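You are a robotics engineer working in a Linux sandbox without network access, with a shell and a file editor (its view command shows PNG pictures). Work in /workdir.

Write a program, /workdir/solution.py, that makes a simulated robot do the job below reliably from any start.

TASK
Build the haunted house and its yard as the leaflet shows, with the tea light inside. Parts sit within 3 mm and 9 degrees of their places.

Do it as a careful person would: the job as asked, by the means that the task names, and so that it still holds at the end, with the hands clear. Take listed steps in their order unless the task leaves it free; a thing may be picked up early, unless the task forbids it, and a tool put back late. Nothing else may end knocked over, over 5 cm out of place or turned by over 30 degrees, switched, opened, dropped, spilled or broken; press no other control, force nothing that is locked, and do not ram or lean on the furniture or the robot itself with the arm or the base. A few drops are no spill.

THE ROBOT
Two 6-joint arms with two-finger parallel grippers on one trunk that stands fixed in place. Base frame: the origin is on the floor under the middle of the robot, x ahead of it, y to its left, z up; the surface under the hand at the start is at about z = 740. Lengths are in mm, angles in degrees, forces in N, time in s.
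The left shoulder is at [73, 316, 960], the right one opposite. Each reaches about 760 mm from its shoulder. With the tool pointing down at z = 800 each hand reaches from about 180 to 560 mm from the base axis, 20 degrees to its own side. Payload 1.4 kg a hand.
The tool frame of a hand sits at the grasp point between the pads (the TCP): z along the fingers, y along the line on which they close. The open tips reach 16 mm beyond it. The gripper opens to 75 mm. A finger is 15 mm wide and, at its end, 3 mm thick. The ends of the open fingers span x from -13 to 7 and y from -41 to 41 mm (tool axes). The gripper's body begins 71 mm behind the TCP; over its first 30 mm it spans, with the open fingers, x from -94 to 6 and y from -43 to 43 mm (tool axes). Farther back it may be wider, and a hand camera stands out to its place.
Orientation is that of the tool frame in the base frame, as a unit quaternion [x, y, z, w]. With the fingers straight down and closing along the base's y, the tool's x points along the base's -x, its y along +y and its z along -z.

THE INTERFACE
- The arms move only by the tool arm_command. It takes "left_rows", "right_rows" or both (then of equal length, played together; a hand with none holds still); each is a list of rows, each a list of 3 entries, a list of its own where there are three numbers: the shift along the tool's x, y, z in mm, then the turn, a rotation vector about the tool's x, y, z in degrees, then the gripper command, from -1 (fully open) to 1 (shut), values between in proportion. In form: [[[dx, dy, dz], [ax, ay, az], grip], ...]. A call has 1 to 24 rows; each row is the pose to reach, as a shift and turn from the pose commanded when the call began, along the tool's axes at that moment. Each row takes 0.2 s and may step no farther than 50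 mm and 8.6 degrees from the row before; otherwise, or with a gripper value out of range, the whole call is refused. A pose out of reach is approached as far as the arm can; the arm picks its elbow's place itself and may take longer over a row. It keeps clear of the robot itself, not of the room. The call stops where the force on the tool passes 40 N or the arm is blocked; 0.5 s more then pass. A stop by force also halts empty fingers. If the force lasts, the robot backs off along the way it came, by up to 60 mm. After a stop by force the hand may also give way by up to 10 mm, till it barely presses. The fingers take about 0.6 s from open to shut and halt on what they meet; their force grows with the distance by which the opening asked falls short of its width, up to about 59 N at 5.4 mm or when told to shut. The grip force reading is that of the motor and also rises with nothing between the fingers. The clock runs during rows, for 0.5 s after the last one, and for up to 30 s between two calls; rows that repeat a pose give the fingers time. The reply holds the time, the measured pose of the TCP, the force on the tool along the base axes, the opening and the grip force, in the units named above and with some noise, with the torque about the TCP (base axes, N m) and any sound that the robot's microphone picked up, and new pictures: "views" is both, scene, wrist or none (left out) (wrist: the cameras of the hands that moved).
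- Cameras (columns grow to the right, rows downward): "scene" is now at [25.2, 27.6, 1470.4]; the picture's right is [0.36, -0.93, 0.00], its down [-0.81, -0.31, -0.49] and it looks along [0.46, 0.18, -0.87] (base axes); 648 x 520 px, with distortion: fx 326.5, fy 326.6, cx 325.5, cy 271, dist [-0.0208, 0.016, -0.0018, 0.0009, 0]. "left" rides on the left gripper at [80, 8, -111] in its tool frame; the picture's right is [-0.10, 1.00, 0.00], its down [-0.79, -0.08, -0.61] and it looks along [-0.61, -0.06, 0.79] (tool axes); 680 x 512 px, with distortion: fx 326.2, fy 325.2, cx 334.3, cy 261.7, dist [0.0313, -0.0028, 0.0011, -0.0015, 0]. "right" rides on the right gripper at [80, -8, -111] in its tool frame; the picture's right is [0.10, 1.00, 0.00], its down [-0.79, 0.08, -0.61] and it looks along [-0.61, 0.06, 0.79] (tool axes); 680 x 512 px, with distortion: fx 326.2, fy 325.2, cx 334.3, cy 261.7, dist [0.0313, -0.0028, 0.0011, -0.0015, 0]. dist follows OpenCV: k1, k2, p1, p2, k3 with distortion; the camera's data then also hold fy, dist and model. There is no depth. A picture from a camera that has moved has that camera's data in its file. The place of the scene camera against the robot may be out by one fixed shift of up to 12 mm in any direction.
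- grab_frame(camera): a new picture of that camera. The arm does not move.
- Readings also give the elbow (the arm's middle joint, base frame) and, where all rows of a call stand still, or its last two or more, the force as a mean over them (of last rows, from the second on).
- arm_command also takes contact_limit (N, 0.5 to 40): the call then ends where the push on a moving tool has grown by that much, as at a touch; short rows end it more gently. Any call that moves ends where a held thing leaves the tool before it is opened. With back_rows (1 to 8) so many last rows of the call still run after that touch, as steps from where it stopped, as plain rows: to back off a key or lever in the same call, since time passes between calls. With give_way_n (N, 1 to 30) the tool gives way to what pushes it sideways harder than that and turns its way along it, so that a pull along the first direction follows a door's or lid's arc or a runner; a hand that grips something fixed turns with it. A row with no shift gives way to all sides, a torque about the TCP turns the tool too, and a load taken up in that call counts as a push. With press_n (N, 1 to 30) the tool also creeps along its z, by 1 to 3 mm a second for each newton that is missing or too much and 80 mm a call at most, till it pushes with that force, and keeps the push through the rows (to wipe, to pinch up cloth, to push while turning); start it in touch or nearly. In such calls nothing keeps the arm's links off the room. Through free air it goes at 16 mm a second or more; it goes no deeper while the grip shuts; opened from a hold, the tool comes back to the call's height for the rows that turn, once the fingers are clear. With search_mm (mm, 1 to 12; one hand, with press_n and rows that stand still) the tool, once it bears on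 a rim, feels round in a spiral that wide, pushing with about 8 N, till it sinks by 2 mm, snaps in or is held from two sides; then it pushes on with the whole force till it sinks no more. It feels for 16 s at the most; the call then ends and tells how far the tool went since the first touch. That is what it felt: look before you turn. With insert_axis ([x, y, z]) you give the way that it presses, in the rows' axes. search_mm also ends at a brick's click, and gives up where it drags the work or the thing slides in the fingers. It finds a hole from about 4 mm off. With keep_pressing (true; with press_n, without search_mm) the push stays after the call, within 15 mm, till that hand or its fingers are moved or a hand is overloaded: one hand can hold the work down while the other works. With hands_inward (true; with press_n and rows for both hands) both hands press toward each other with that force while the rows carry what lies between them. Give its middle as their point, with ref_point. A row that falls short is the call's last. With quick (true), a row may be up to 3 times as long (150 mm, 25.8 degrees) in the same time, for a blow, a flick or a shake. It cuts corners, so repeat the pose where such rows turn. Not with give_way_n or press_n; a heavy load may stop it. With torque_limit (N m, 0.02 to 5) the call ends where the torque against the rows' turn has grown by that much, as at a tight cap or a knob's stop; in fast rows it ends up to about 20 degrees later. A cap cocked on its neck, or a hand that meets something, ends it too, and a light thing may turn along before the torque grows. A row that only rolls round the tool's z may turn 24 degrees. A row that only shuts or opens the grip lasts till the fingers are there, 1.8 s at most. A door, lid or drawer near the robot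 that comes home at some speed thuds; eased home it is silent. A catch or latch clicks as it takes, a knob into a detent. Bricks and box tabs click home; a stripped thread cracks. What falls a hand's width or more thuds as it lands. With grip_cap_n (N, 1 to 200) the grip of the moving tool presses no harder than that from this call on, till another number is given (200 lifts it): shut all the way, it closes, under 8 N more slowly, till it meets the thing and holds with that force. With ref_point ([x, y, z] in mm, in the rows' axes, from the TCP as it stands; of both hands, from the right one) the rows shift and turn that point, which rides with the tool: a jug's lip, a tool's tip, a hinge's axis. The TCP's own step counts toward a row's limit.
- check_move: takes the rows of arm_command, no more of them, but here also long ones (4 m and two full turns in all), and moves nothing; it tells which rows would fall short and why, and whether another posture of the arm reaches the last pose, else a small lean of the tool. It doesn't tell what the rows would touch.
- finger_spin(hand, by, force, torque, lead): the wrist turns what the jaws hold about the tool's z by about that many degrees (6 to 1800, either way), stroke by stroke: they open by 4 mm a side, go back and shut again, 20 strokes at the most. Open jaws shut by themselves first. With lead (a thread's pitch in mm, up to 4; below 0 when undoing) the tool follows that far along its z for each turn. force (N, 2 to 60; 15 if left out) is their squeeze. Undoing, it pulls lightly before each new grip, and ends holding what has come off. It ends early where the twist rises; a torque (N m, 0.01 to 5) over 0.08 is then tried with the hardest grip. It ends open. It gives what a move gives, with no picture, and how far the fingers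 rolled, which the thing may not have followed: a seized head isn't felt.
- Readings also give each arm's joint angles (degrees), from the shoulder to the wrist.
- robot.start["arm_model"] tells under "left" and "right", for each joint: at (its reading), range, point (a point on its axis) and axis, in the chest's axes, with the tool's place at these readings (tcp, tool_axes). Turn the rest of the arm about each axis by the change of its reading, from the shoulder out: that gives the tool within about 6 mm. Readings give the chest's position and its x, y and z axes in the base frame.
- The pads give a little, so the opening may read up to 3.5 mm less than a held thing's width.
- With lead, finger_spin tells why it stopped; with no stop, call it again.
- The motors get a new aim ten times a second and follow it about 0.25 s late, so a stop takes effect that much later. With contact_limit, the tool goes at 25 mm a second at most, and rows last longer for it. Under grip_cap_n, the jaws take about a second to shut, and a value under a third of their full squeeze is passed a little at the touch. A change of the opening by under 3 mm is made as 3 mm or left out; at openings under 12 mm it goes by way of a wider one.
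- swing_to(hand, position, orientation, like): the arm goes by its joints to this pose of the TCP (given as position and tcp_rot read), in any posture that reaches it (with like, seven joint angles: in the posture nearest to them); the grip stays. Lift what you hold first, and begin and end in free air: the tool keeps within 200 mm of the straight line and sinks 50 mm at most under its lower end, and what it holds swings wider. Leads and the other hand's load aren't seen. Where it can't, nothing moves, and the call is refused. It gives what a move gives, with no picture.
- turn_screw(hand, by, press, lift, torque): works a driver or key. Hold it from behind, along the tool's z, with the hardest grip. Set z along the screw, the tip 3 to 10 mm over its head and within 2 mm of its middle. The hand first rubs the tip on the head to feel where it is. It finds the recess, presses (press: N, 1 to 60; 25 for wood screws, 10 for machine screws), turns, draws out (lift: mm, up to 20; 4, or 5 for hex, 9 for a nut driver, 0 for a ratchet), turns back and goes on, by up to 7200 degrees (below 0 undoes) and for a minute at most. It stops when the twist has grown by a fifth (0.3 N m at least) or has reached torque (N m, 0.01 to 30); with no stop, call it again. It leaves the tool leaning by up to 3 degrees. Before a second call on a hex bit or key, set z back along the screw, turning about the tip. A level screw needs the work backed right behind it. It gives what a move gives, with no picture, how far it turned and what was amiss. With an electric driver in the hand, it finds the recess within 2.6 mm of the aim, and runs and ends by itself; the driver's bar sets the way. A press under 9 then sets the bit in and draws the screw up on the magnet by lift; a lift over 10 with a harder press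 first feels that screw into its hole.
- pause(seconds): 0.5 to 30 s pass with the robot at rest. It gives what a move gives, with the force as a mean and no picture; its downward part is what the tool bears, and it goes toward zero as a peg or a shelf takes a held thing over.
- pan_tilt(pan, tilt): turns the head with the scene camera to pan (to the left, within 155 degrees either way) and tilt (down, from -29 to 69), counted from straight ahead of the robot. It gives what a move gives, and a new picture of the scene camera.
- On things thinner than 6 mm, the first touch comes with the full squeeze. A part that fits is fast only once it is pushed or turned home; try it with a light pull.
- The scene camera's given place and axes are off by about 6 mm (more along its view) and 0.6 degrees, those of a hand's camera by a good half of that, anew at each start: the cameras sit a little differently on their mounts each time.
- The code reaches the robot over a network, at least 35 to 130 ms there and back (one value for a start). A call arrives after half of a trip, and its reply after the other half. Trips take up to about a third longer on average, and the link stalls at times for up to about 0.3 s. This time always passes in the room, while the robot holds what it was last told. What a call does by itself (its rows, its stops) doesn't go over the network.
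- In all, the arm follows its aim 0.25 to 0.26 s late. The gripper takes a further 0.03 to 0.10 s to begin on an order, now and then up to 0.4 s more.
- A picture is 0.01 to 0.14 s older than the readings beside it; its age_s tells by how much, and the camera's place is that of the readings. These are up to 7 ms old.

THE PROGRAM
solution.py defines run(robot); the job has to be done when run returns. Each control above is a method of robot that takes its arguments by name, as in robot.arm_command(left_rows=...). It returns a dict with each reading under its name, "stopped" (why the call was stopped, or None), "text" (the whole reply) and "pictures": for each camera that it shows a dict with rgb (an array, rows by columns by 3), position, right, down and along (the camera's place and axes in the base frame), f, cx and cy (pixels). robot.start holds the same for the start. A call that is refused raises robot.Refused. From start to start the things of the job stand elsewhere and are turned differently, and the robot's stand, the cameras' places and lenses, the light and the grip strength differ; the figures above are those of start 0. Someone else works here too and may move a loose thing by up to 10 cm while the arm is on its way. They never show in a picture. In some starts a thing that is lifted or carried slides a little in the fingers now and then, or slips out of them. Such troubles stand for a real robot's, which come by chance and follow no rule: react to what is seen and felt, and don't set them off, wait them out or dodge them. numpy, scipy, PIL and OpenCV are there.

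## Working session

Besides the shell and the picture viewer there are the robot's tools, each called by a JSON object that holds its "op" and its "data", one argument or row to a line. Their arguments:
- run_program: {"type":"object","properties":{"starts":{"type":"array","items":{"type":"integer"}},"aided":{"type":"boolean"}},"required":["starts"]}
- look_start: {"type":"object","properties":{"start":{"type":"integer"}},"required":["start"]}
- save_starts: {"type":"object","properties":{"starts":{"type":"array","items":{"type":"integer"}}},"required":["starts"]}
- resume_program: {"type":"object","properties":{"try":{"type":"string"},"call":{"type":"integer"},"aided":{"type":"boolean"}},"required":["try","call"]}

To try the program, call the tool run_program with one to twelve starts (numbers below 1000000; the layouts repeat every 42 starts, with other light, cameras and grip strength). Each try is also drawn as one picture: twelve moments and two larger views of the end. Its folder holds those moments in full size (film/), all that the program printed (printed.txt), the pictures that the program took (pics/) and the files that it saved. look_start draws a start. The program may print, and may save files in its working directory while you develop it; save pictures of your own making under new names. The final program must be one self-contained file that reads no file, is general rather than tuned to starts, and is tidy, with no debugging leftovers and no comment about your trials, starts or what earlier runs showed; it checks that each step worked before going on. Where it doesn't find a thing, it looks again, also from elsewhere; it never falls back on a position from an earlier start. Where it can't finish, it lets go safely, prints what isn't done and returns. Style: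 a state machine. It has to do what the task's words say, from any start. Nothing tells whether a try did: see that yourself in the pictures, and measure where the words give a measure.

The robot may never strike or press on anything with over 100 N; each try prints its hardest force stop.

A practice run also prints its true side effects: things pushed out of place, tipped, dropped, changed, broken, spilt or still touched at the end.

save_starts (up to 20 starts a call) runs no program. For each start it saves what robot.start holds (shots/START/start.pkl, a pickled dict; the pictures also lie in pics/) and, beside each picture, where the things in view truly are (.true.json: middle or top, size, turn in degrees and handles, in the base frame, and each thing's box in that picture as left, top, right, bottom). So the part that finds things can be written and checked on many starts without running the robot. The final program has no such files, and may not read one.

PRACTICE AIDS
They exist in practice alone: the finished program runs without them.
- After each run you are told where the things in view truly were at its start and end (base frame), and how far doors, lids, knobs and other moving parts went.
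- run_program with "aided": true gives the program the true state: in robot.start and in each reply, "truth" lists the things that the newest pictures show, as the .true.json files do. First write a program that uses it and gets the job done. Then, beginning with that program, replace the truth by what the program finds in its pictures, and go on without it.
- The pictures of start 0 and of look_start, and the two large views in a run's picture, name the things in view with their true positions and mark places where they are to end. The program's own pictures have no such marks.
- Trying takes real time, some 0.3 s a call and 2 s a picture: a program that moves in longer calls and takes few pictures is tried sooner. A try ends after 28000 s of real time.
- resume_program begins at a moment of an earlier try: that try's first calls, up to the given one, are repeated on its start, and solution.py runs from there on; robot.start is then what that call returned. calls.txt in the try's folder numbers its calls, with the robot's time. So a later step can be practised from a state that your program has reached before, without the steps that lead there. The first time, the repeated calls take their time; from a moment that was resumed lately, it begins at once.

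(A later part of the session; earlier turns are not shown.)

{"op": "run_program", "data": {
  "starts": [437,438,439,441,442,443,444,445,446,448,449,450]
}}

```text
start 437: the program ran to its end; ended at 939 s after 631 calls; force stops 0; side effects: none; picture: runs/035_start437/film.png
truly, at the start (base frame, mm): yard base middle [447.0, 67.0, 746.0], turned -87.0 degrees; side wall middle [313.0, 413.0, 783.0], turned -91.0 degrees; side wall middle [311.0, 277.0, 783.0], turned -91.0 degrees; window gable middle [471.0, 275.0, 805.0], turned -91.0 degrees; door gable middle [473.0, 411.0, 805.0], turned -91.0 degrees; chimney ridge middle [248.0, 401.0, 775.0], turned -91.0 degrees; bat cutout middle [246.0, 266.0, 765.0], turned -91.0 degrees; forked tree middle [388.0, 404.0, 800.0], turned -91.0 degrees; tall tree middle [386.0, 284.0, 805.0], turned -91.0 degrees; gravestone cutout middle [397.0, -105.0, 768.0], turned -89.0 degrees; gravestone cutout middle [400.0, -240.0, 768.0], turned -89.0 degrees; ghost cutout middle [399.0, -175.0, 777.0], turned -89.0 degrees; yard pumpkin middle [401.0, -308.0, 770.0], turned -89.0 degrees; picket fence middle [468.0, -149.0, 767.0], turned -89.0 degrees; picket fence middle [471.0, -269.0, 767.0], turned -89.0 degrees; roof board middle [298.0, -137.0, 763.0], turned -89.0 degrees
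truly, at the end (base frame, mm): yard base middle [446.0, 68.0, 746.0], turned -87.0 degrees; side wall middle [485.0, 147.0, 783.0], turned -177.0 degrees; side wall middle [489.0, 63.0, 783.0], turned 3.0 degrees; window gable middle [528.0, 107.0, 806.0], turned -87.0 degrees; door gable middle [445.0, 103.0, 806.0], turned -87.0 degrees; chimney ridge middle [477.0, 104.0, 875.0], turned 3.0 degrees; bat cutout middle [425.0, 102.0, 880.0], turned -87.0 degrees; forked tree middle [505.0, -4.0, 800.0], turned -87.0 degrees; tall tree middle [505.0, -3.0, 813.0], turned 3.0 degrees; gravestone cutout middle [431.0, 19.0, 768.0], turned -87.0 degrees; gravestone cutout middle [433.0, -25.0, 768.0], turned -87.0 degrees; ghost cutout middle [390.0, 150.0, 777.0], turned -87.0 degrees; yard pumpkin middle [389.0, 43.0, 770.0], turned -87.0 degrees; picket fence middle [347.0, 133.0, 768.0], turned -87.0 degrees; picket fence middle [354.0, -7.0, 768.0], turned -87.0 degrees; roof board middle [488.0, 64.0, 848.0], turned -87.0 degrees
939 The haunted house and its yard are built.

start 438: the program ran to its end; ended at 1284 s after 803 calls; force stops 0; side effects: none; picture: runs/035_start438/film.png
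truly, at the start (base frame, mm): yard base middle [465.0, 15.0, 746.0], turned 10.0 degrees; side wall middle [430.0, 353.0, 783.0], turned -90.0 degrees; side wall middle [430.0, 217.0, 783.0], turned -90.0 degrees; window gable middle [590.0, 217.0, 805.0], turned -90.0 degrees; door gable middle [590.0, 353.0, 805.0], turned -90.0 degrees; chimney ridge middle [365.0, 339.0, 775.0], turned -90.0 degrees; bat cutout middle [365.0, 205.0, 765.0], turned -90.0 degrees; forked tree middle [505.0, 345.0, 800.0], turned -90.0 degrees; tall tree middle [505.0, 225.0, 805.0], turned -90.0 degrees; gravestone cutout middle [521.0, -161.0, 768.0], turned -89.0 degrees; gravestone cutout middle [523.0, -296.0, 768.0], turned -89.0 degrees; ghost cutout middle [522.0, -231.0, 777.0], turned -89.0 degrees; yard pumpkin middle [524.0, -364.0, 770.0], turned -89.0 degrees; picket fence middle [592.0, -205.0, 767.0], turned -89.0 degrees; picket fence middle [594.0, -325.0, 767.0], turned -89.0 degrees; roof board middle [422.0, -193.0, 763.0], turned -89.0 degrees
truly, at the end (base frame, mm): yard base middle [412.0, 17.0, 746.0], turned 11.0 degrees; side wall middle [328.0, 45.0, 783.0], turned 101.0 degrees; window gable middle [362.0, 94.0, 806.0], turned 11.0 degrees; door gable middle [377.0, 11.0, 806.0], turned 11.0 degrees; chimney ridge middle [371.0, 43.0, 875.0], turned 101.0 degrees; bat cutout middle [381.0, -9.0, 880.0], turned 11.0 degrees; forked tree middle [474.0, 85.0, 800.0], turned 11.0 degrees; tall tree middle [474.0, 85.0, 813.0], turned 101.0 degrees; gravestone cutout middle [462.0, 8.0, 768.0], turned 11.0 degrees; gravestone cutout middle [505.0, 17.0, 768.0], turned 11.0 degrees; ghost cutout middle [338.0, -49.0, 777.0], turned 11.0 degrees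; yard pumpkin middle [444.0, -36.0, 770.0], turned 10.0 degrees; picket fence middle [361.0, -90.0, 768.0], turned 11.0 degrees; picket fence middle [498.0, -64.0, 768.0], turned 11.0 degrees; roof board middle [330.0, 45.0, 848.0], turned -169.0 degrees; roof board middle [409.0, 59.0, 848.0], turned 11.0 degrees
81 pick: the tea light is not where it was
292 fit: the tea light does not go in
370 fit: the tea light does not go in
544 pick: the left rack is not where it was
1284 The haunted house and its yard are built.

start 439: the program ran to its end; ended at 1175 s after 759 calls; force stops 0; side effects: none; picture: runs/035_start439/film.png
truly, at the start (base frame, mm): yard base middle [457.0, 163.0, 746.0], turned -94.0 degrees; side wall middle [377.0, 503.0, 783.0], turned -88.0 degrees; side wall middle [382.0, 367.0, 783.0], turned -88.0 degrees; window gable middle [542.0, 373.0, 805.0], turned -88.0 degrees; door gable middle [537.0, 508.0, 805.0], turned -88.0 degrees; chimney ridge middle [313.0, 487.0, 775.0], turned -88.0 degrees; bat cutout middle [317.0, 353.0, 765.0], turned -88.0 degrees; forked tree middle [452.0, 498.0, 800.0], turned -88.0 degrees; tall tree middle [457.0, 378.0, 805.0], turned -88.0 degrees; gravestone cutout middle [465.0, -9.0, 768.0], turned -89.0 degrees; gravestone cutout middle [467.0, -144.0, 768.0], turned -89.0 degrees; ghost cutout middle [466.0, -79.0, 777.0], turned -89.0 degrees; yard pumpkin middle [469.0, -212.0, 770.0], turned -89.0 degrees; picket fence middle [536.0, -52.0, 767.0], turned -89.0 degrees; picket fence middle [538.0, -172.0, 767.0], turned -89.0 degrees; roof board middle [294.0, -28.0, 763.0], turned -1.0 degrees
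truly, at the end (base frame, mm): yard base middle [454.0, 164.0, 746.0], turned -93.0 degrees; side wall middle [501.0, 239.0, 783.0], turned -4.0 degrees; side wall middle [496.0, 155.0, 783.0], turned -4.0 degrees; window gable middle [540.0, 194.0, 806.0], turned -94.0 degrees; door gable middle [456.0, 199.0, 806.0], turned -94.0 degrees; chimney ridge middle [489.0, 197.0, 875.0], turned -3.0 degrees; bat cutout middle [436.0, 200.0, 880.0], turned -93.0 degrees; forked tree middle [505.0, 87.0, 800.0], turned -93.0 degrees; tall tree middle [504.0, 87.0, 813.0], turned -3.0 degrees; gravestone cutout middle [433.0, 118.0, 768.0], turned -94.0 degrees; gravestone cutout middle [431.0, 74.0, 768.0], turned -93.0 degrees; ghost cutout middle [407.0, 253.0, 777.0], turned -93.0 degrees; yard pumpkin middle [395.0, 146.0, 770.0], turned -93.0 degrees; picket fence middle [363.0, 240.0, 768.0], turned -94.0 degrees; picket fence middle [354.0, 101.0, 768.0], turned -93.0 degrees; roof board middle [496.0, 156.0, 848.0], turned -94.0 degrees
435 fit: the ridge does not go in
1175 The haunted house and its yard are built.

start 441: the program ran to its end; ended at 858 s after 587 calls; force stops 0; side effects: none; picture: runs/035_start441/film.png
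truly, at the start (base frame, mm): yard base middle [455.0, 167.0, 746.0], turned -89.0 degrees; side wall middle [339.0, 518.0, 783.0], turned -92.0 degrees; side wall middle [333.0, 382.0, 783.0], turned -92.0 degrees; window gable middle [493.0, 376.0, 805.0], turned -92.0 degrees; door gable middle [499.0, 512.0, 805.0], turned -92.0 degrees; chimney ridge middle [274.0, 507.0, 775.0], turned -92.0 degrees; bat cutout middle [268.0, 373.0, 765.0], turned -92.0 degrees; forked tree middle [414.0, 507.0, 800.0], turned -92.0 degrees; tall tree middle [409.0, 387.0, 805.0], turned -92.0 degrees; gravestone cutout middle [415.0, -10.0, 768.0], turned -90.0 degrees; gravestone cutout middle [415.0, -145.0, 768.0], turned -90.0 degrees; ghost cutout middle [415.0, -80.0, 777.0], turned -90.0 degrees; yard pumpkin middle [415.0, -213.0, 770.0], turned -90.0 degrees; picket fence middle [485.0, -55.0, 767.0], turned -90.0 degrees; picket fence middle [485.0, -175.0, 767.0], turned -90.0 degrees; roof board middle [309.0, -25.0, 763.0], turned 170.0 degrees
truly, at the end (base frame, mm): yard base middle [451.0, 167.0, 746.0], turned -88.0 degrees; side wall middle [490.0, 246.0, 783.0], turned -178.0 degrees; side wall middle [493.0, 162.0, 783.0], turned 2.0 degrees; window gable middle [533.0, 205.0, 806.0], turned -88.0 degrees; door gable middle [450.0, 202.0, 806.0], turned -88.0 degrees; chimney ridge middle [482.0, 203.0, 875.0], turned 2.0 degrees; bat cutout middle [430.0, 202.0, 880.0], turned -89.0 degrees; forked tree middle [508.0, 95.0, 800.0], turned 92.0 degrees; tall tree middle [508.0, 95.0, 813.0], turned 2.0 degrees; gravestone cutout middle [434.0, 119.0, 768.0], turned -88.0 degrees; gravestone cutout middle [435.0, 75.0, 768.0], turned -88.0 degrees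; ghost cutout middle [396.0, 251.0, 777.0], turned -88.0 degrees; yard pumpkin middle [393.0, 144.0, 770.0], turned -88.0 degrees; picket fence middle [353.0, 235.0, 768.0], turned -88.0 degrees; picket fence middle [357.0, 95.0, 768.0], turned -88.0 degrees; roof board middle [490.0, 244.0, 848.0], turned 92.0 degrees
858 The haunted house and its yard are built.

start 442: the program ran to its end; ended at 1056 s after 657 calls; force stops 0; side effects: none; picture: runs/035_start442/film.png
truly, at the start (base frame, mm): yard base middle [535.0, 162.0, 746.0], turned -92.0 degrees; side wall middle [442.0, 499.0, 783.0], turned -91.0 degrees; side wall middle [440.0, 363.0, 783.0], turned -91.0 degrees; window gable middle [600.0, 360.0, 805.0], turned -91.0 degrees; door gable middle [602.0, 496.0, 805.0], turned -91.0 degrees; chimney ridge middle [377.0, 486.0, 775.0], turned -91.0 degrees; bat cutout middle [375.0, 352.0, 765.0], turned -91.0 degrees; forked tree middle [517.0, 489.0, 800.0], turned -91.0 degrees; tall tree middle [515.0, 369.0, 805.0], turned -91.0 degrees; gravestone cutout middle [513.0, -6.0, 768.0], turned -88.0 degrees; gravestone cutout middle [517.0, -141.0, 768.0], turned -88.0 degrees; ghost cutout middle [515.0, -76.0, 777.0], turned -88.0 degrees; yard pumpkin middle [519.0, -209.0, 770.0], turned -88.0 degrees; picket fence middle [584.0, -49.0, 767.0], turned -88.0 degrees; picket fence middle [588.0, -169.0, 767.0], turned -88.0 degrees; roof board middle [334.0, -11.0, 762.0], turned 177.0 degrees
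truly, at the end (base frame, mm): yard base middle [448.0, 165.0, 746.0], turned -91.0 degrees; side wall middle [492.0, 241.0, 783.0], turned -1.0 degrees; side wall middle [490.0, 157.0, 783.0], turned -1.0 degrees; window gable middle [533.0, 198.0, 806.0], turned -91.0 degrees; door gable middle [449.0, 200.0, 806.0], turned -91.0 degrees; chimney ridge middle [481.0, 200.0, 875.0], turned -1.0 degrees; bat cutout middle [429.0, 201.0, 880.0], turned -91.0 degrees; forked tree middle [502.0, 90.0, 800.0], turned -91.0 degrees; tall tree middle [502.0, 90.0, 813.0], turned -1.0 degrees; gravestone cutout middle [429.0, 117.0, 768.0], turned -91.0 degrees; gravestone cutout middle [429.0, 73.0, 768.0], turned -91.0 degrees; ghost cutout middle [398.0, 251.0, 777.0], turned -91.0 degrees; yard pumpkin middle [390.0, 144.0, 770.0], turned -91.0 degrees; picket fence middle [354.0, 237.0, 768.0], turned -91.0 degrees; picket fence middle [351.0, 97.0, 768.0], turned -91.0 degrees; roof board middle [490.0, 159.0, 848.0], turned -91.0 degrees
1056 The haunted house and its yard are built.

start 443: the program ran to its end; ended at 979 s after 634 calls; force stops 0; side effects: none; picture: runs/035_start443/film.png
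truly, at the start (base frame, mm): yard base middle [303.0, 15.0, 746.0], turned 94.0 degrees; side wall middle [280.0, 353.0, 783.0], turned -90.0 degrees; side wall middle [280.0, 217.0, 783.0], turned -90.0 degrees; window gable middle [440.0, 217.0, 805.0], turned -90.0 degrees; door gable middle [440.0, 353.0, 805.0], turned -90.0 degrees; chimney ridge middle [215.0, 339.0, 775.0], turned -90.0 degrees; bat cutout middle [215.0, 205.0, 765.0], turned -90.0 degrees; forked tree middle [355.0, 345.0, 800.0], turned -90.0 degrees; tall tree middle [355.0, 225.0, 805.0], turned -90.0 degrees; gravestone cutout middle [375.0, -156.0, 768.0], turned -90.0 degrees; gravestone cutout middle [375.0, -291.0, 768.0], turned -90.0 degrees; ghost cutout middle [375.0, -226.0, 777.0], turned -90.0 degrees; yard pumpkin middle [376.0, -359.0, 770.0], turned -90.0 degrees; picket fence middle [445.0, -201.0, 767.0], turned -90.0 degrees; picket fence middle [445.0, -321.0, 767.0], turned -90.0 degrees; roof board middle [265.0, -135.0, 763.0], turned 141.0 degrees
truly, at the end (base frame, mm): yard base middle [303.0, 15.0, 746.0], turned 95.0 degrees; side wall middle [267.0, -65.0, 783.0], turned -175.0 degrees; side wall middle [261.0, 19.0, 783.0], turned -175.0 degrees; window gable middle [222.0, -27.0, 806.0], turned 95.0 degrees; door gable middle [306.0, -20.0, 806.0], turned 95.0 degrees; chimney ridge middle [274.0, -23.0, 875.0], turned -175.0 degrees; bat cutout middle [326.0, -18.0, 880.0], turned 95.0 degrees; forked tree middle [243.0, 84.0, 800.0], turned 95.0 degrees; tall tree middle [243.0, 85.0, 813.0], turned -175.0 degrees; gravestone cutout middle [317.0, 64.0, 768.0], turned -85.0 degrees; gravestone cutout middle [314.0, 108.0, 768.0], turned -85.0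 degrees; ghost cutout middle [362.0, -66.0, 777.0], turned 94.0 degrees; yard pumpkin middle [360.0, 41.0, 770.0], turned 95.0 degrees; picket fence middle [405.0, -47.0, 768.0], turned 94.0 degrees; picket fence middle [393.0, 92.0, 768.0], turned 95.0 degrees; roof board middle [261.0, 17.0, 848.0], turned 95.0 degrees
979 The haunted house and its yard are built.

start 444: the program ran to its end; ended at 1057 s after 632 calls; force stops 0; side effects: none; picture: runs/035_start444/film.png
truly, at the start (base frame, mm): yard base middle [443.0, 115.0, 746.0], turned 178.0 degrees; side wall middle [381.0, 453.0, 783.0], turned -88.0 degrees; side wall middle [386.0, 317.0, 783.0], turned -88.0 degrees; window gable middle [546.0, 323.0, 805.0], turned -88.0 degrees; door gable middle [541.0, 459.0, 805.0], turned -88.0 degrees; chimney ridge middle [316.0, 437.0, 775.0], turned -88.0 degrees; bat cutout middle [321.0, 302.0, 765.0], turned -88.0 degrees; forked tree middle [456.0, 448.0, 800.0], turned -88.0 degrees; tall tree middle [461.0, 328.0, 805.0], turned -88.0 degrees; gravestone cutout middle [470.0, -67.0, 768.0], turned -88.0 degrees; gravestone cutout middle [476.0, -202.0, 768.0], turned -88.0 degrees; ghost cutout middle [473.0, -137.0, 777.0], turned -88.0 degrees; yard pumpkin middle [479.0, -270.0, 770.0], turned -88.0 degrees; picket fence middle [542.0, -109.0, 767.0], turned -88.0 degrees; picket fence middle [547.0, -229.0, 767.0], turned -88.0 degrees; roof board middle [362.0, -68.0, 763.0], turned -110.0 degrees
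truly, at the end (base frame, mm): yard base middle [415.0, 113.0, 746.0], turned -174.0 degrees; side wall middle [496.0, 78.0, 783.0], turned -85.0 degrees; side wall middle [412.0, 70.0, 783.0], turned -84.0 degrees; window gable middle [458.0, 32.0, 806.0], turned -174.0 degrees; door gable middle [450.0, 116.0, 806.0], turned -174.0 degrees; chimney ridge middle [453.0, 84.0, 875.0], turned -84.0 degrees; bat cutout middle [448.0, 136.0, 880.0], turned -174.0 degrees; forked tree middle [347.0, 51.0, 800.0], turned -174.0 degrees; tall tree middle [347.0, 51.0, 813.0], turned -85.0 degrees; gravestone cutout middle [365.0, 126.0, 768.0], turned -174.0 degrees; gravestone cutout middle [322.0, 122.0, 768.0], turned -174.0 degrees; ghost cutout middle [495.0, 173.0, 777.0], turned -174.0 degrees; yard pumpkin middle [387.0, 168.0, 770.0], turned -174.0 degrees; picket fence middle [475.0, 215.0, 768.0], turned 6.0 degrees; picket fence middle [336.0, 201.0, 768.0], turned -174.0 degrees; roof board middle [414.0, 71.0, 848.0], turned -174.0 degrees
1057 The haunted house and its yard are built.

start 445: the program ran to its end; ended at 999 s after 604 calls; force stops 0; side effects: none; picture: runs/035_start445/film.png
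truly, at the start (base frame, mm): yard base middle [383.0, -49.0, 746.0], turned -5.0 degrees; side wall middle [331.0, 296.0, 783.0], turned -89.0 degrees; side wall middle [333.0, 160.0, 783.0], turned -89.0 degrees; window gable middle [493.0, 163.0, 805.0], turned -89.0 degrees; door gable middle [491.0, 299.0, 805.0], turned -89.0 degrees; chimney ridge middle [266.0, 282.0, 775.0], turned -89.0 degrees; bat cutout middle [268.0, 147.0, 765.0], turned -89.0 degrees; forked tree middle [406.0, 289.0, 800.0], turned -89.0 degrees; tall tree middle [408.0, 169.0, 805.0], turned -89.0 degrees; gravestone cutout middle [418.0, -215.0, 768.0], turned -92.0 degrees; gravestone cutout middle [413.0, -350.0, 768.0], turned -92.0 degrees; ghost cutout middle [415.0, -285.0, 777.0], turned -92.0 degrees; yard pumpkin middle [410.0, -418.0, 770.0], turned -92.0 degrees; picket fence middle [486.0, -263.0, 767.0], turned -92.0 degrees; picket fence middle [481.0, -383.0, 767.0], turned -92.0 degrees; roof board middle [266.0, -210.0, 763.0], turned -56.0 degrees
truly, at the end (base frame, mm): yard base middle [379.0, -29.0, 746.0], turned 3.0 degrees; side wall middle [300.0, 9.0, 783.0], turned 94.0 degrees; side wall middle [384.0, 14.0, 783.0], turned 94.0 degrees; window gable middle [339.0, 53.0, 806.0], turned 3.0 degrees; door gable middle [345.0, -31.0, 806.0], turned 3.0 degrees; chimney ridge middle [343.0, 2.0, 875.0], turned 94.0 degrees; bat cutout middle [346.0, -51.0, 880.0], turned 4.0 degrees; forked tree middle [450.0, 31.0, 800.0], turned 3.0 degrees; tall tree middle [450.0, 31.0, 813.0], turned 94.0 degrees; gravestone cutout middle [428.0, -44.0, 768.0], turned -177.0 degrees; gravestone cutout middle [472.0, -41.0, 768.0], turned 3.0 degrees; ghost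 cutout middle [298.0, -86.0, 777.0], turned 3.0 degrees; yard pumpkin middle [405.0, -85.0, 770.0], turned 3.0 degrees; picket fence middle [315.0, -129.0, 768.0], turned 3.0 degrees; picket fence middle [455.0, -121.0, 768.0], turned 3.0 degrees; roof board middle [382.0, 13.0, 848.0], turned 4.0 degrees
999 The haunted house and its yard are built.

start 446: the program ran to its end; ended at 969 s after 610 calls; force stops 0; side effects: none; picture: runs/035_start446/film.png
truly, at the start (base frame, mm): yard base middle [425.0, -40.0, 746.0], turned -90.0 degrees; side wall middle [336.0, 313.0, 783.0], turned -94.0 degrees; side wall middle [326.0, 177.0, 783.0], turned -94.0 degrees; window gable middle [486.0, 166.0, 805.0], turned -94.0 degrees; door gable middle [495.0, 301.0, 805.0], turned -94.0 degrees; chimney ridge middle [270.0, 304.0, 775.0], turned -94.0 degrees; bat cutout middle [261.0, 170.0, 765.0], turned -94.0 degrees; forked tree middle [410.0, 300.0, 800.0], turned -94.0 degrees; tall tree middle [402.0, 180.0, 805.0], turned -94.0 degrees; gravestone cutout middle [415.0, -210.0, 768.0], turned -90.0 degrees; gravestone cutout middle [415.0, -345.0, 768.0], turned -90.0 degrees; ghost cutout middle [415.0, -280.0, 777.0], turned -90.0 degrees; yard pumpkin middle [415.0, -413.0, 770.0], turned -90.0 degrees; picket fence middle [485.0, -255.0, 767.0], turned -90.0 degrees; picket fence middle [485.0, -375.0, 767.0], turned -90.0 degrees; roof board middle [320.0, -198.0, 763.0], turned 91.0 degrees
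truly, at the end (base frame, mm): yard base middle [425.0, -39.0, 746.0], turned -90.0 degrees; side wall middle [467.0, 38.0, 783.0], turned 0.0 degrees; side wall middle [467.0, -46.0, 783.0], turned 0.0 degrees; window gable middle [509.0, -4.0, 806.0], turned -90.0 degrees; door gable middle [425.0, -4.0, 806.0], turned -90.0 degrees; chimney ridge middle [457.0, -4.0, 875.0], turned 0.0 degrees; bat cutout middle [405.0, -4.0, 880.0], turned -90.0 degrees; forked tree middle [480.0, -113.0, 800.0], turned -90.0 degrees; tall tree middle [480.0, -113.0, 813.0], turned 0.0 degrees; gravestone cutout middle [407.0, -88.0, 768.0], turned -90.0 degrees; gravestone cutout middle [407.0, -131.0, 768.0], turned -90.0 degrees; ghost cutout middle [373.0, 46.0, 777.0], turned -90.0 degrees; yard pumpkin middle [367.0, -62.0, 770.0], turned -90.0 degrees; picket fence middle [329.0, 31.0, 768.0], turned -90.0 degrees; picket fence middle [329.0, -109.0, 768.0], turned -90.0 degrees; roof board middle [466.0, -45.0, 848.0], turned -90.0 degrees
969 The haunted house and its yard are built.

start 448: the program ran to its end; ended at 1042 s after 661 calls; force stops 0; side effects: none; picture: runs/035_start448/film.png
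truly, at the start (base frame, mm): yard base middle [551.0, 17.0, 746.0], turned -96.0 degrees; side wall middle [433.0, 367.0, 783.0], turned -91.0 degrees; side wall middle [431.0, 231.0, 783.0], turned -91.0 degrees; window gable middle [591.0, 230.0, 805.0], turned -91.0 degrees; door gable middle [593.0, 366.0, 805.0], turned -91.0 degrees; chimney ridge middle [368.0, 354.0, 775.0], turned -91.0 degrees; bat cutout middle [366.0, 220.0, 765.0], turned -91.0 degrees; forked tree middle [508.0, 359.0, 800.0], turned -91.0 degrees; tall tree middle [506.0, 239.0, 805.0], turned -91.0 degrees; gravestone cutout middle [514.0, -164.0, 768.0], turned -90.0 degrees; gravestone cutout middle [515.0, -299.0, 768.0], turned -90.0 degrees; ghost cutout middle [514.0, -234.0, 777.0], turned -90.0 degrees; yard pumpkin middle [515.0, -367.0, 770.0], turned -90.0 degrees; picket fence middle [584.0, -209.0, 767.0], turned -90.0 degrees; picket fence middle [585.0, -329.0, 767.0], turned -90.0 degrees; roof board middle [357.0, -172.0, 763.0], turned -80.0 degrees
truly, at the end (base frame, mm): yard base middle [430.0, 39.0, 746.0], turned -96.0 degrees; side wall middle [479.0, 111.0, 783.0], turned -6.0 degrees; side wall middle [471.0, 28.0, 783.0], turned -6.0 degrees; window gable middle [517.0, 65.0, 806.0], turned -96.0 degrees; door gable middle [433.0, 74.0, 806.0], turned -96.0 degrees; chimney ridge middle [465.0, 71.0, 875.0], turned -6.0 degrees; bat cutout middle [413.0, 76.0, 880.0], turned -96.0 degrees; forked tree middle [477.0, -40.0, 800.0], turned -95.0 degrees; tall tree middle [477.0, -40.0, 813.0], turned -5.0 degrees; gravestone cutout middle [407.0, -7.0, 768.0], turned -96.0 degrees; gravestone cutout middle [402.0, -51.0, 768.0], turned -96.0 degrees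; ghost cutout middle [387.0, 129.0, 777.0], turned -96.0 degrees; yard pumpkin middle [370.0, 23.0, 770.0], turned -96.0 degrees; picket fence middle [341.0, 118.0, 768.0], turned -96.0 degrees; picket fence middle [327.0, -21.0, 768.0], turned -96.0 degrees; roof board middle [471.0, 29.0, 848.0], turned -96.0 degrees
1042 The haunted house and its yard are built.

start 449: the program ran to its end; ended at 1688 s after 1006 calls; force stops 0; side effects: none; picture: runs/035_start449/film.png
truly, at the start (base frame, mm): yard base middle [491.0, 109.0, 746.0], turned -95.0 degrees; side wall middle [375.0, 459.0, 783.0], turned -91.0 degrees; side wall middle [372.0, 323.0, 783.0], turned -91.0 degrees; window gable middle [532.0, 320.0, 805.0], turned -91.0 degrees; door gable middle [535.0, 456.0, 805.0], turned -91.0 degrees; chimney ridge middle [310.0, 447.0, 775.0], turned -91.0 degrees; bat cutout middle [307.0, 313.0, 765.0], turned -91.0 degrees; forked tree middle [450.0, 450.0, 800.0], turned -91.0 degrees; tall tree middle [447.0, 330.0, 805.0], turned -91.0 degrees; gravestone cutout middle [456.0, -74.0, 768.0], turned -90.0 degrees; gravestone cutout middle [455.0, -209.0, 768.0], turned -90.0 degrees; ghost cutout middle [455.0, -144.0, 777.0], turned -90.0 degrees; yard pumpkin middle [454.0, -277.0, 770.0], turned -90.0 degrees; picket fence middle [526.0, -120.0, 767.0], turned -90.0 degrees; picket fence middle [525.0, -240.0, 767.0], turned -90.0 degrees; roof board middle [300.0, -100.0, 763.0], turned 100.0 degrees
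truly, at the end (base frame, mm): yard base middle [489.0, 109.0, 746.0], turned -95.0 degrees; side wall middle [538.0, 182.0, 783.0], turned 175.0 degrees; side wall middle [531.0, 98.0, 783.0], turned -5.0 degrees; window gable middle [576.0, 137.0, 806.0], turned -95.0 degrees; door gable middle [493.0, 144.0, 806.0], turned -95.0 degrees; chimney ridge middle [525.0, 141.0, 875.0], turned -5.0 degrees; bat cutout middle [473.0, 146.0, 880.0], turned -95.0 degrees; forked tree middle [538.0, 30.0, 800.0], turned -95.0 degrees; tall tree middle [538.0, 30.0, 813.0], turned -5.0 degrees; gravestone cutout middle [456.0, -74.0, 768.0], turned -90.0 degrees; gravestone cutout middle [455.0, -209.0, 768.0], turned -90.0 degrees; ghost cutout middle [455.0, -144.0, 777.0], turned -90.0 degrees; yard pumpkin middle [454.0, -277.0, 770.0], turned -90.0 degrees; picket fence middle [525.0, -120.0, 767.0], turned -90.0 degrees; picket fence middle [524.0, -240.0, 767.0], turned -90.0 degrees; roof board middle [295.0, -90.0, 763.0], turned 104.0 degrees
87 examine: the right roof board is not where it was
144 examine: the right roof board is not where it was
201 examine: the right roof board is not where it was
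248 examine: the right roof board is not where it was
297 examine: the right roof board is not where it was
357 examine: the right roof board is not where it was
414 examine: the right roof board is not where it was
460 examine: the right roof board is not where it was
474 not found: right roof board
549 fit: the tea light does not go in
604 fit: the tea light does not go in
1117 fit: the left roof board does not go in
1176 fit: the left roof board does not go in
1230 fit: the left roof board does not go in
1283 fit: the left roof board does not go in
1353 fit: the left roof board does not go in
1415 fit: the left roof board does not go in
1688 Not done: right roof board, left gravestone, right gravestone, pumpkin, ghost, left fence, right fence

start 450: the program ran to its end; ended at 1013 s after 613 calls; force stops 0; side effects: none; picture: runs/035_start450/film.png
truly, at the start (base frame, mm): yard base middle [470.0, 119.0, 746.0], turned -89.0 degrees; side wall middle [360.0, 453.0, 783.0], turned -87.0 degrees; side wall middle [368.0, 317.0, 783.0], turned -87.0 degrees; window gable middle [528.0, 326.0, 805.0], turned -87.0 degrees; door gable middle [520.0, 462.0, 805.0], turned -87.0 degrees; chimney ridge middle [296.0, 436.0, 775.0], turned -87.0 degrees; bat cutout middle [304.0, 301.0, 765.0], turned -87.0 degrees; forked tree middle [435.0, 449.0, 800.0], turned -87.0 degrees; tall tree middle [442.0, 329.0, 805.0], turned -87.0 degrees; gravestone cutout middle [462.0, -51.0, 768.0], turned -89.0 degrees; gravestone cutout middle [464.0, -186.0, 768.0], turned -89.0 degrees; ghost cutout middle [463.0, -121.0, 777.0], turned -89.0 degrees; yard pumpkin middle [465.0, -254.0, 770.0], turned -89.0 degrees; picket fence middle [533.0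, -95.0, 767.0], turned -89.0 degrees; picket fence middle [534.0, -215.0, 767.0], turned -89.0 degrees; roof board middle [379.0, -52.0, 763.0], turned -138.0 degrees
truly, at the end (base frame, mm): yard base middle [470.0, 119.0, 746.0], turned -89.0 degrees; side wall middle [511.0, 197.0, 783.0], turned 1.0 degrees; side wall middle [512.0, 113.0, 783.0], turned 1.0 degrees; window gable middle [553.0, 155.0, 806.0], turned -89.0 degrees; door gable middle [469.0, 154.0, 806.0], turned -89.0 degrees; chimney ridge middle [502.0, 155.0, 875.0], turned 1.0 degrees; bat cutout middle [449.0, 154.0, 880.0], turned -89.0 degrees; forked tree middle [526.0, 46.0, 800.0], turned -89.0 degrees; tall tree middle [526.0, 46.0, 813.0], turned 1.0 degrees; gravestone cutout middle [452.0, 71.0, 768.0], turned -89.0 degrees; gravestone cutout middle [453.0, 27.0, 768.0], turned -89.0 degrees; ghost cutout middle [417.0, 204.0, 777.0], turned -89.0 degrees; yard pumpkin middle [412.0, 96.0, 770.0], turned -89.0 degrees; picket fence middle [373.0, 188.0, 768.0], turned -89.0 degrees; picket fence middle [374.0, 48.0, 768.0], turned -89.0 degrees; roof board middle [512.0, 115.0, 848.0], turned -89.0 degrees
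1013 The haunted house and its yard are built.
```

```bash
cd /workdir; ls; ls dev dev/src; cat solution.py; wc -l dev/src/*.py dev/core.py
```

```text
dev
pics
runs
shots
solution.py
start0
tmp
dev:
__pycache__
arm0.py
basefit.py
basegeo.npy
build.sh
calfit.py
core.py
dr.py
ed.py
exp.py
exp_hook.py
exp_roof.py
exptab.py
f1.py
f2.py
fake.py
fence.py
fing.py
fing2.py
fing3.py
flat.py
flat2.py
flat3.py
flat4.py
flips.py
fric.py
fric2.py
fric3.py
gl.py
h_doubt.py
harness.py
hk.py
hk2.py
hooks.py
hov.py
ia.py
ins.py
kin.py
kinfit.py
laps.py
lay
lay.py
lg
load.py
m1.py
m10.py
m11.py
m12.py
m13.py
m14.py
m2.py
m20.py
m21.py
m22.py
m3.py
m4.py
m5.py
m6.py
m7.py
m8.py
m9.py
mont.py
mount_left.npy
mount_right.npy
o1.py
ortho.py
plan.py
pre.pkl
reach.py
reach2.py
reach3.py
replay.py
runs.py
sec.py
shapes.py
show.py
smoke.py
src
src_bak_020
src_bak_021
src_bak_022
src_bak_024
src_bak_025
src_bak_026
src_bak_027
src_bak_030
src_bak_031
steps.py
stub.py
t_cal.py
t_scene.py
vis0.py
why.py

dev/src:
10_geometry.py
20_models.py
25_bodies.py
28_kit.py
30_belief.py
35_room.py
40_vision.py
45_eyes.py
50_moving.py
60_planning.py
65_finding.py
70_skills.py
80_job.py
import sys; sys.path.insert(0,'/workdir/dev')
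from harness import *
def run(robot):
    drive(robot, None, 1650)
   178 dev/src/10_geometry.py
   175 dev/src/20_models.py
    96 dev/src/25_bodies.py
   134 dev/src/28_kit.py
   157 dev/src/30_belief.py
   193 dev/src/35_room.py
   202 dev/src/40_vision.py
   137 dev/src/45_eyes.py
   141 dev/src/50_moving.py
   342 dev/src/60_planning.py
   214 dev/src/65_finding.py
   433 dev/src/70_skills.py
   267 dev/src/80_job.py
  2690 dev/core.py
  5359 total
```

```bash
cd /workdir/dev; ./lg 035_start449 -fa | head -150
```

```text
0#0 SURVEY tea light cpu 1
6#3 s base: ok sh 0.74 am 211 su 2 d [-2.6 6.3 -10.2 0.0 -0.2 1.0]
6#3 s left rack: ok sh 0.83 am 567 su 0 d [-2.1 3.2 -1.5 0.0 -0.1 -1.5]
6#3 s right rack: ok sh 0.79 am 319 su 2 d [-5.2 1.5 2.7 0.0 -0.2 -0.4]
6#3 s left roof board: ok sh 0.86 am 73 su 1 d [0.5 1.7 -0.6 -0.0 -0.0 5.4]
6#3 s right roof board: ok sh 0.75 am 46 su 5 d [-2.6 2.0 -1.0 -8.2 2.3 -0.4]
6#3 s tea light: ok sh 0.90 am 18 su 1 d [-1.2 2.4 1.3 -3.6 -4.5 0.0]
6#3 at base [485.8 114.6 752.0] yaw -95.2 tilt 0.0
6#3 at left rack [424.5 395.5 752.0] yaw -91.6 tilt 0.0
6#3 at right rack [418.8 -174.6 752.0] yaw -90.5 tilt 0.0
6#3 at left roof board [349.1 -185.7 751.5] yaw -90.6 tilt 0.0
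6#3 at right roof board [703.1 -23.1 751.2] yaw -96.7 tilt 8.5
6#3 at tea light [366.8 -282.5 749.2] yaw 0.1 tilt 5.8
6#3 CALIBRATE tea light cpu 8
16#5 l base: ok sh 0.91 am 551 su 3 d [6.8 0.0 -0.5 -1.1 -0.1 -1.4]
16#5 l left rack: ok sh 0.80 am 477 su 6 d [-0.5 -0.0 0.7 -0.4 -0.1 0.0]
16#5 l right rack: ok sh 0.96 am 535 su 2 d [0.0 -0.2 0.6 0.0 -0.1 -0.3]
19#7 l base: ok sh 0.91 am 534 su 6 d [-4.0 1.1 -3.7 -0.6 1.1 -0.3]
19#7 l left rack: ok sh 0.88 am 432 su 5 d [-0.3 -0.7 1.4 -0.0 0.2 0.1]
19#7 l right rack: ok sh 0.97 am 506 su 0 d [-0.1 -0.3 0.1 -0.0 -0.0 -0.0]
21#9 l base: ok sh 0.90 am 496 su 3 d [1.0 0.4 -0.2 -0.0 -0.0 -0.3]
21#9 l left rack: ok sh 0.92 am 293 su 3 d [-0.0 0.1 0.9 -0.0 0.1 -0.0]
21#9 l right rack: ok sh 0.93 am 152 su 2 d [0.2 -0.5 0.8 -0.1 -0.1 -0.0]
24#11 l base: ok sh 0.91 am 537 su 7 d [1.1 -1.1 -1.3 -0.0 -0.3 -0.1]
24#11 l right rack: ok sh 1.00 am 96 su 0 d [0.0 0.2 0.0 -0.0 0.0 0.0]
33#14 r base: ok sh 0.88 am 506 su 14 d [-8.9 2.0 10.5 3.9 -0.3 0.3]
33#14 r left rack: ok sh 0.82 am 666 su 7 d [-0.4 0.9 -1.5 0.5 -0.0 -0.1]
33#14 r right rack: ok sh 0.83 am 233 su 19 d [-1.4 -0.4 1.0 -0.0 -0.1 0.0]
37#16 r base: ok sh 0.85 am 522 su 20 d [-1.7 -1.4 7.7 1.3 0.6 -0.7]
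37#16 r left rack: ok sh 0.90 am 214 su 14 d [-2.1 -5.6 0.3 -0.2 0.0 0.2]
37#16 r right rack: ok sh 1.00 am 18 su 0 d [-0.2 -0.4 -0.2 0.0 0.0 -0.1]
39#18 r base: ok sh 0.89 am 511 su 1 d [-0.1 0.5 0.5 -0.1 0.1 -0.2]
39#18 r left rack: ok sh 0.95 am 346 su 5 d [0.0 0.1 0.2 -0.0 0.0 -0.3]
45#20 r base: ok sh 0.92 am 484 su 2 d [-0.9 0.0 -0.3 -0.0 0.3 0.2]
45#20 r left rack: ok sh 0.86 am 454 su 5 d [0.3 -0.1 1.0 -0.2 0.2 0.0]
45#20 r right rack: ok sh 0.93 am 234 su 2 d [0.1 -0.8 -0.4 -0.0 0.0 -0.0]
45#20 EXAMINE tea light cpu 12
49#22 r right rack: ok sh 0.66 am 183 su 7 d [-0.2 -3.3 0.7 -0.5 0.0 0.2]
49#22 r left roof board: ok sh 0.84 am 263 su 0 d [-0.9 -1.1 -0.6 0.1 -0.2 0.0]
49#22 r left roof board: ok sh 0.84 am 262 su 0 d [-0.0 0.0 -0.0 0.1 -0.2 0.0]
56#24 r base: ok sh 0.99 am 18 su 4 d [1.7 -1.3 -1.8 -0.3 -0.3 -0.0]
56#24 r right rack: ok sh 0.99 am 30 su 3 d [0.1 -0.8 0.3 -0.0 -0.0 -0.2]
64#26 r base: ok sh 1.00 am 22 su 8 d [-0.1 -1.7 -1.0 -0.3 -0.1 0.1]
64#26 r right rack: ok sh 0.60 am 32 su 2 d [0.2 -0.4 0.4 -0.0 -0.0 -0.1]
80#29 l base: NO sh 0.45 am 18 su 0 d [-0.1 -0.0 -0.0 -0.0 0.0 -0.0]
80#29 l right rack: ok sh 1.00 am 21 su 1 d [-0.5 0.0 -1.2 -0.0 0.2 0.0]
87#31 l base: ok sh 1.00 am 40 su 0 d [-0.4 0.3 0.5 0.1 0.0 0.0]
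87#31 PRINT examine: the right roof board is not where it was
87#31 at base [492.3 106.8 751.8] yaw -95.7 tilt 0.0
87#31 at left rack [433.4 388.9 752.1] yaw -92.0 tilt 0.0
87#31 at right rack [422.7 -181.0 752.1] yaw -91.1 tilt 0.1
87#31 at left roof board [352.7 -191.3 752.2] yaw -91.1 tilt 0.2
87#31 at right roof board [708.7 -32.5 751.2] yaw -97.2 tilt 8.4
87#31 at tea light [369.7 -288.7 749.3] yaw 0.1 tilt 5.7
87#31 RECOVER tea light cpu 40
87#31 SURVEY tea light cpu 40
103#35 s base: ok sh 0.76 am 217 su 0 d [-0.1 0.1 -0.1 0.0 -0.0 -0.0]
103#35 s left rack: ok sh 0.83 am 568 su 0 d [0.0 0.1 -0.2 0.0 -0.0 -0.0]
103#35 s right rack: ok sh 0.80 am 322 su 0 d [0.0 -0.2 0.4 0.0 -0.0 -0.0]
103#35 s right roof board: ok sh 0.75 am 46 su 5 d [1.2 -0.6 -1.3 -8.0 2.8 -0.9]
103#35 at base [492.4 106.8 751.8] yaw -95.7 tilt 0.0
103#35 at left rack [433.5 388.9 752.1] yaw -92.0 tilt 0.0
103#35 at right rack [422.7 -181.0 752.1] yaw -91.1 tilt 0.1
103#35 at left roof board [352.7 -191.3 752.2] yaw -91.1 tilt 0.2
103#35 at right roof board [708.8 -32.4 750.8] yaw -97.1 tilt 8.5
103#35 at tea light [369.7 -288.7 749.3] yaw 0.1 tilt 5.7
103#35 CALIBRATE tea light cpu 41
103#35 EXAMINE tea light cpu 41
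103#36 strayed [] of ['left roof board']
109#38 r base: ok sh 0.93 am 88 su 8 d [0.8 1.7 -1.1 0.2 -0.1 -0.2]
109#38 r right rack: ok sh 0.98 am 69 su 3 d [0.6 0.6 0.1 0.1 -0.0 0.1]
118#40 r base: ok sh 0.94 am 82 su 1 d [-0.4 0.0 0.4 0.1 0.1 -0.0]
118#40 r left rack: ok sh 0.90 am 33 su 0 d [0.0 -0.1 -0.0 0.0 -0.0 0.0]
118#40 r right rack: ok sh 1.00 am 70 su 4 d [-0.3 -0.5 0.2 -0.0 -0.0 -0.0]
136#44 l base: ok sh 0.69 am 83 su 5 d [-1.3 0.4 0.7 -0.1 0.2 -0.1]
136#44 l right rack: ok sh 1.00 am 64 su 4 d [0.1 1.0 -0.0 0.1 0.1 0.2]
144#46 l base: ok sh 0.90 am 60 su 1 d [0.3 -0.3 -0.3 -0.0 -0.0 0.0]
144#46 PRINT examine: the right roof board is not where it was
144#46 at base [492.4 106.4 751.8] yaw -95.8 tilt 0.0
144#46 at left rack [433.6 388.5 752.1] yaw -92.1 tilt 0.0
144#46 at right rack [422.5 -181.3 752.1] yaw -91.2 tilt 0.1
144#46 at left roof board [352.5 -191.3 752.2] yaw -91.1 tilt 0.3
144#46 at right roof board [708.7 -33.0 750.8] yaw -97.2 tilt 8.5
144#46 at tea light [369.4 -288.9 749.3] yaw 0.1 tilt 5.7
144#46 RECOVER tea light cpu 67
144#46 SURVEY tea light cpu 67
159#50 s base: ok sh 0.76 am 217 su 0 d [-0.1 0.0 -0.0 0.0 -0.0 -0.0]
159#50 s left rack: ok sh 0.83 am 569 su 0 d [0.0 0.1 -0.1 0.0 0.0 -0.0]
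159#50 s right rack: ok sh 0.80 am 321 su 0 d [0.0 -0.1 0.2 0.0 -0.0 -0.0]
159#50 s right roof board: ok sh 0.75 am 46 su 5 d [1.0 -0.6 -1.4 -8.0 2.4 -1.4]
159#50 at base [492.4 106.5 751.8] yaw -95.8 tilt 0.0
159#50 at left rack [433.7 388.5 752.1] yaw -92.1 tilt 0.0
159#50 at right rack [422.5 -181.3 752.1] yaw -91.2 tilt 0.1
159#50 at left roof board [352.5 -191.3 752.2] yaw -91.1 tilt 0.3
159#50 at right roof board [708.8 -32.7 750.7] yaw -97.5 tilt 8.4
159#50 at tea light [369.4 -288.9 749.3] yaw 0.1 tilt 5.6
159#50 CALIBRATE tea light cpu 68
159#50 EXAMINE tea light cpu 68
159#51 strayed [] of ['left roof board']
165#53 r right rack: ok sh 0.64 am 57 su 4 d [0.7 -0.4 -0.4 -0.2 -0.1 -0.1]
172#55 r base: ok sh 0.95 am 21 su 0 d [-3.1 1.4 0.0 0.0 0.0 -1.6]
172#55 r right rack: ok sh 1.00 am 54 su 8 d [-0.5 -0.8 0.4 -0.0 -0.0 0.1]
187#58 l base: ok sh 0.90 am 198 su 20 d [1.0 -1.8 0.8 0.0 0.0 1.5]
201#61 l base: ok sh 0.94 am 46 su 3 d [1.1 -0.6 -0.8 -0.0 -0.2 0.2]
201#61 l right rack: ok sh 0.94 am 26 su 1 d [-0.1 -0.5 -0.1 -0.0 0.0 -0.1]
201#61 PRINT examine: the right roof board is not where it was
201#61 at base [492.5 107.2 751.8] yaw -96.0 tilt 0.0
201#61 at left rack [433.6 388.5 752.1] yaw -92.1 tilt 0.0
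201#61 at right rack [422.4 -181.2 752.1] yaw -91.1 tilt 0.1
201#61 at left roof board [352.4 -191.3 752.2] yaw -91.1 tilt 0.3
201#61 at right roof board [708.9 -32.8 750.7] yaw -97.6 tilt 8.4
201#61 at tea light [369.3 -288.9 749.3] yaw 0.1 tilt 5.6
201#61 RECOVER tea light cpu 92
201#61 SURVEY tea light cpu 92
218#65 s base: ok sh 0.76 am 216 su 0 d [0.1 -0.1 -0.0 0.0 -0.0 0.1]
218#65 s left rack: ok sh 0.83 am 569 su 0 d [0.0 0.0 -0.0 -0.0 0.0 -0.0]
218#65 s right rack: ok sh 0.80 am 322 su 0 d [0.0 -0.1 0.1 0.0 -0.0 -0.0]
218#65 s right roof board: ok sh 0.73 am 45 su 5 d [0.9 -0.7 -1.4 -8.0 2.0 -1.9]
218#65 at base [492.5 107.1 751.8] yaw -95.9 tilt 0.0
218#65 at left rack [433.6 388.5 752.1] yaw -92.1 tilt 0.0
218#65 at right rack [422.4 -181.3 752.1] yaw -91.1 tilt 0.1
218#65 at left roof board [352.4 -191.3 752.2] yaw -91.1 tilt 0.3
218#65 at right roof board [708.9 -32.4 750.6] yaw -98.0 tilt 8.2
218#65 at tea light [369.3 -288.8 749.3] yaw 0.1 tilt 5.6
218#65 CALIBRATE tea light cpu 93
218#65 EXAMINE tea light cpu 93
218#66 strayed [] of ['left roof board']
224#68 r base: ok sh 0.83 am 153 su 3 d [0.7 0.3 0.3 0.1 0.0 0.1]
224#68 r right rack: ok sh 0.97 am 64 su 6 d [-0.2 0.8 -0.0 0.1 0.1 0.1]
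231#70 r base: ok sh 0.93 am 32 su 0 d [0.1 -0.3 -0.2 -0.0 -0.0 0.0]
231#70 r right rack: ok sh 0.78 am 81 su 3 d [-0.8 0.3 0.0 0.0 0.2 0.0]
248#74 l base: ok sh 0.99 am 66 su 2 d [-0.1 0.1 -0.2 0.0 -0.1 0.2]
248#74 l right rack: ok sh 1.00 am 22 su 0 d [0.0 1.4 -0.0 0.0 -0.0 1.3]
248#74 PRINT examine: the right roof board is not where it was
248#74 at base [492.1 106.4 751.8] yaw -95.9 tilt 0.0
248#74 at left rack [433.4 388.3 752.1] yaw -92.1 tilt 0.0
248#74 at right rack [423.8 -181.3 752.2] yaw -89.8 tilt 0.1
248#74 at left roof board [352.4 -191.3 752.2] yaw -91.1 tilt 0.3
248#74 at right roof board [708.8 -32.5 750.6] yaw -98.0 tilt 8.2
248#74 at tea light [369.3 -289.0 749.2] yaw 0.1 tilt 5.6
248#74 RECOVER tea light cpu 113
248#74 SURVEY tea light cpu 113
264#78 s base: ok sh 0.76 am 217 su 0 d [-0.1 0.1 -0.0 0.0 -0.0 0.0]
264#78 s left rack: ok sh 0.83 am 569 su 0 d [0.0 0.0 -0.0 0.0 0.0 -0.0]
264#78 s right rack: ok sh 0.78 am 315 su 4 d [0.5 -1.6 0.0 0.0 -0.0 -1.0]
264#78 s right roof board: ok sh 0.73 am 45 su 5 d [1.0 -0.8 -1.4 -8.0 1.9 -2.1]
264#78 at base [492.1 106.4 751.8] yaw -95.9 tilt 0.0
264#78 at left rack [433.4 388.3 752.1] yaw -92.1 tilt 0.0
264#78 at right rack [422.3 -181.7 752.2] yaw -90.8 tilt 0.1
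264#78 at left roof board [352.4 -191.3 752.2] yaw -91.1 tilt 0.3Traceback (most recent call last):
  File "/workdir/dev/./lg", line 28, in <module>
    print(f'{float(t):.0f}#{n}',s.strip()[:170])
    ~~~~~^^^^^^^^^^^^^^^^^^^^^^^^^^^^^^^^^^^^^^^
BrokenPipeError: [Errno 32] Broken pipe
```

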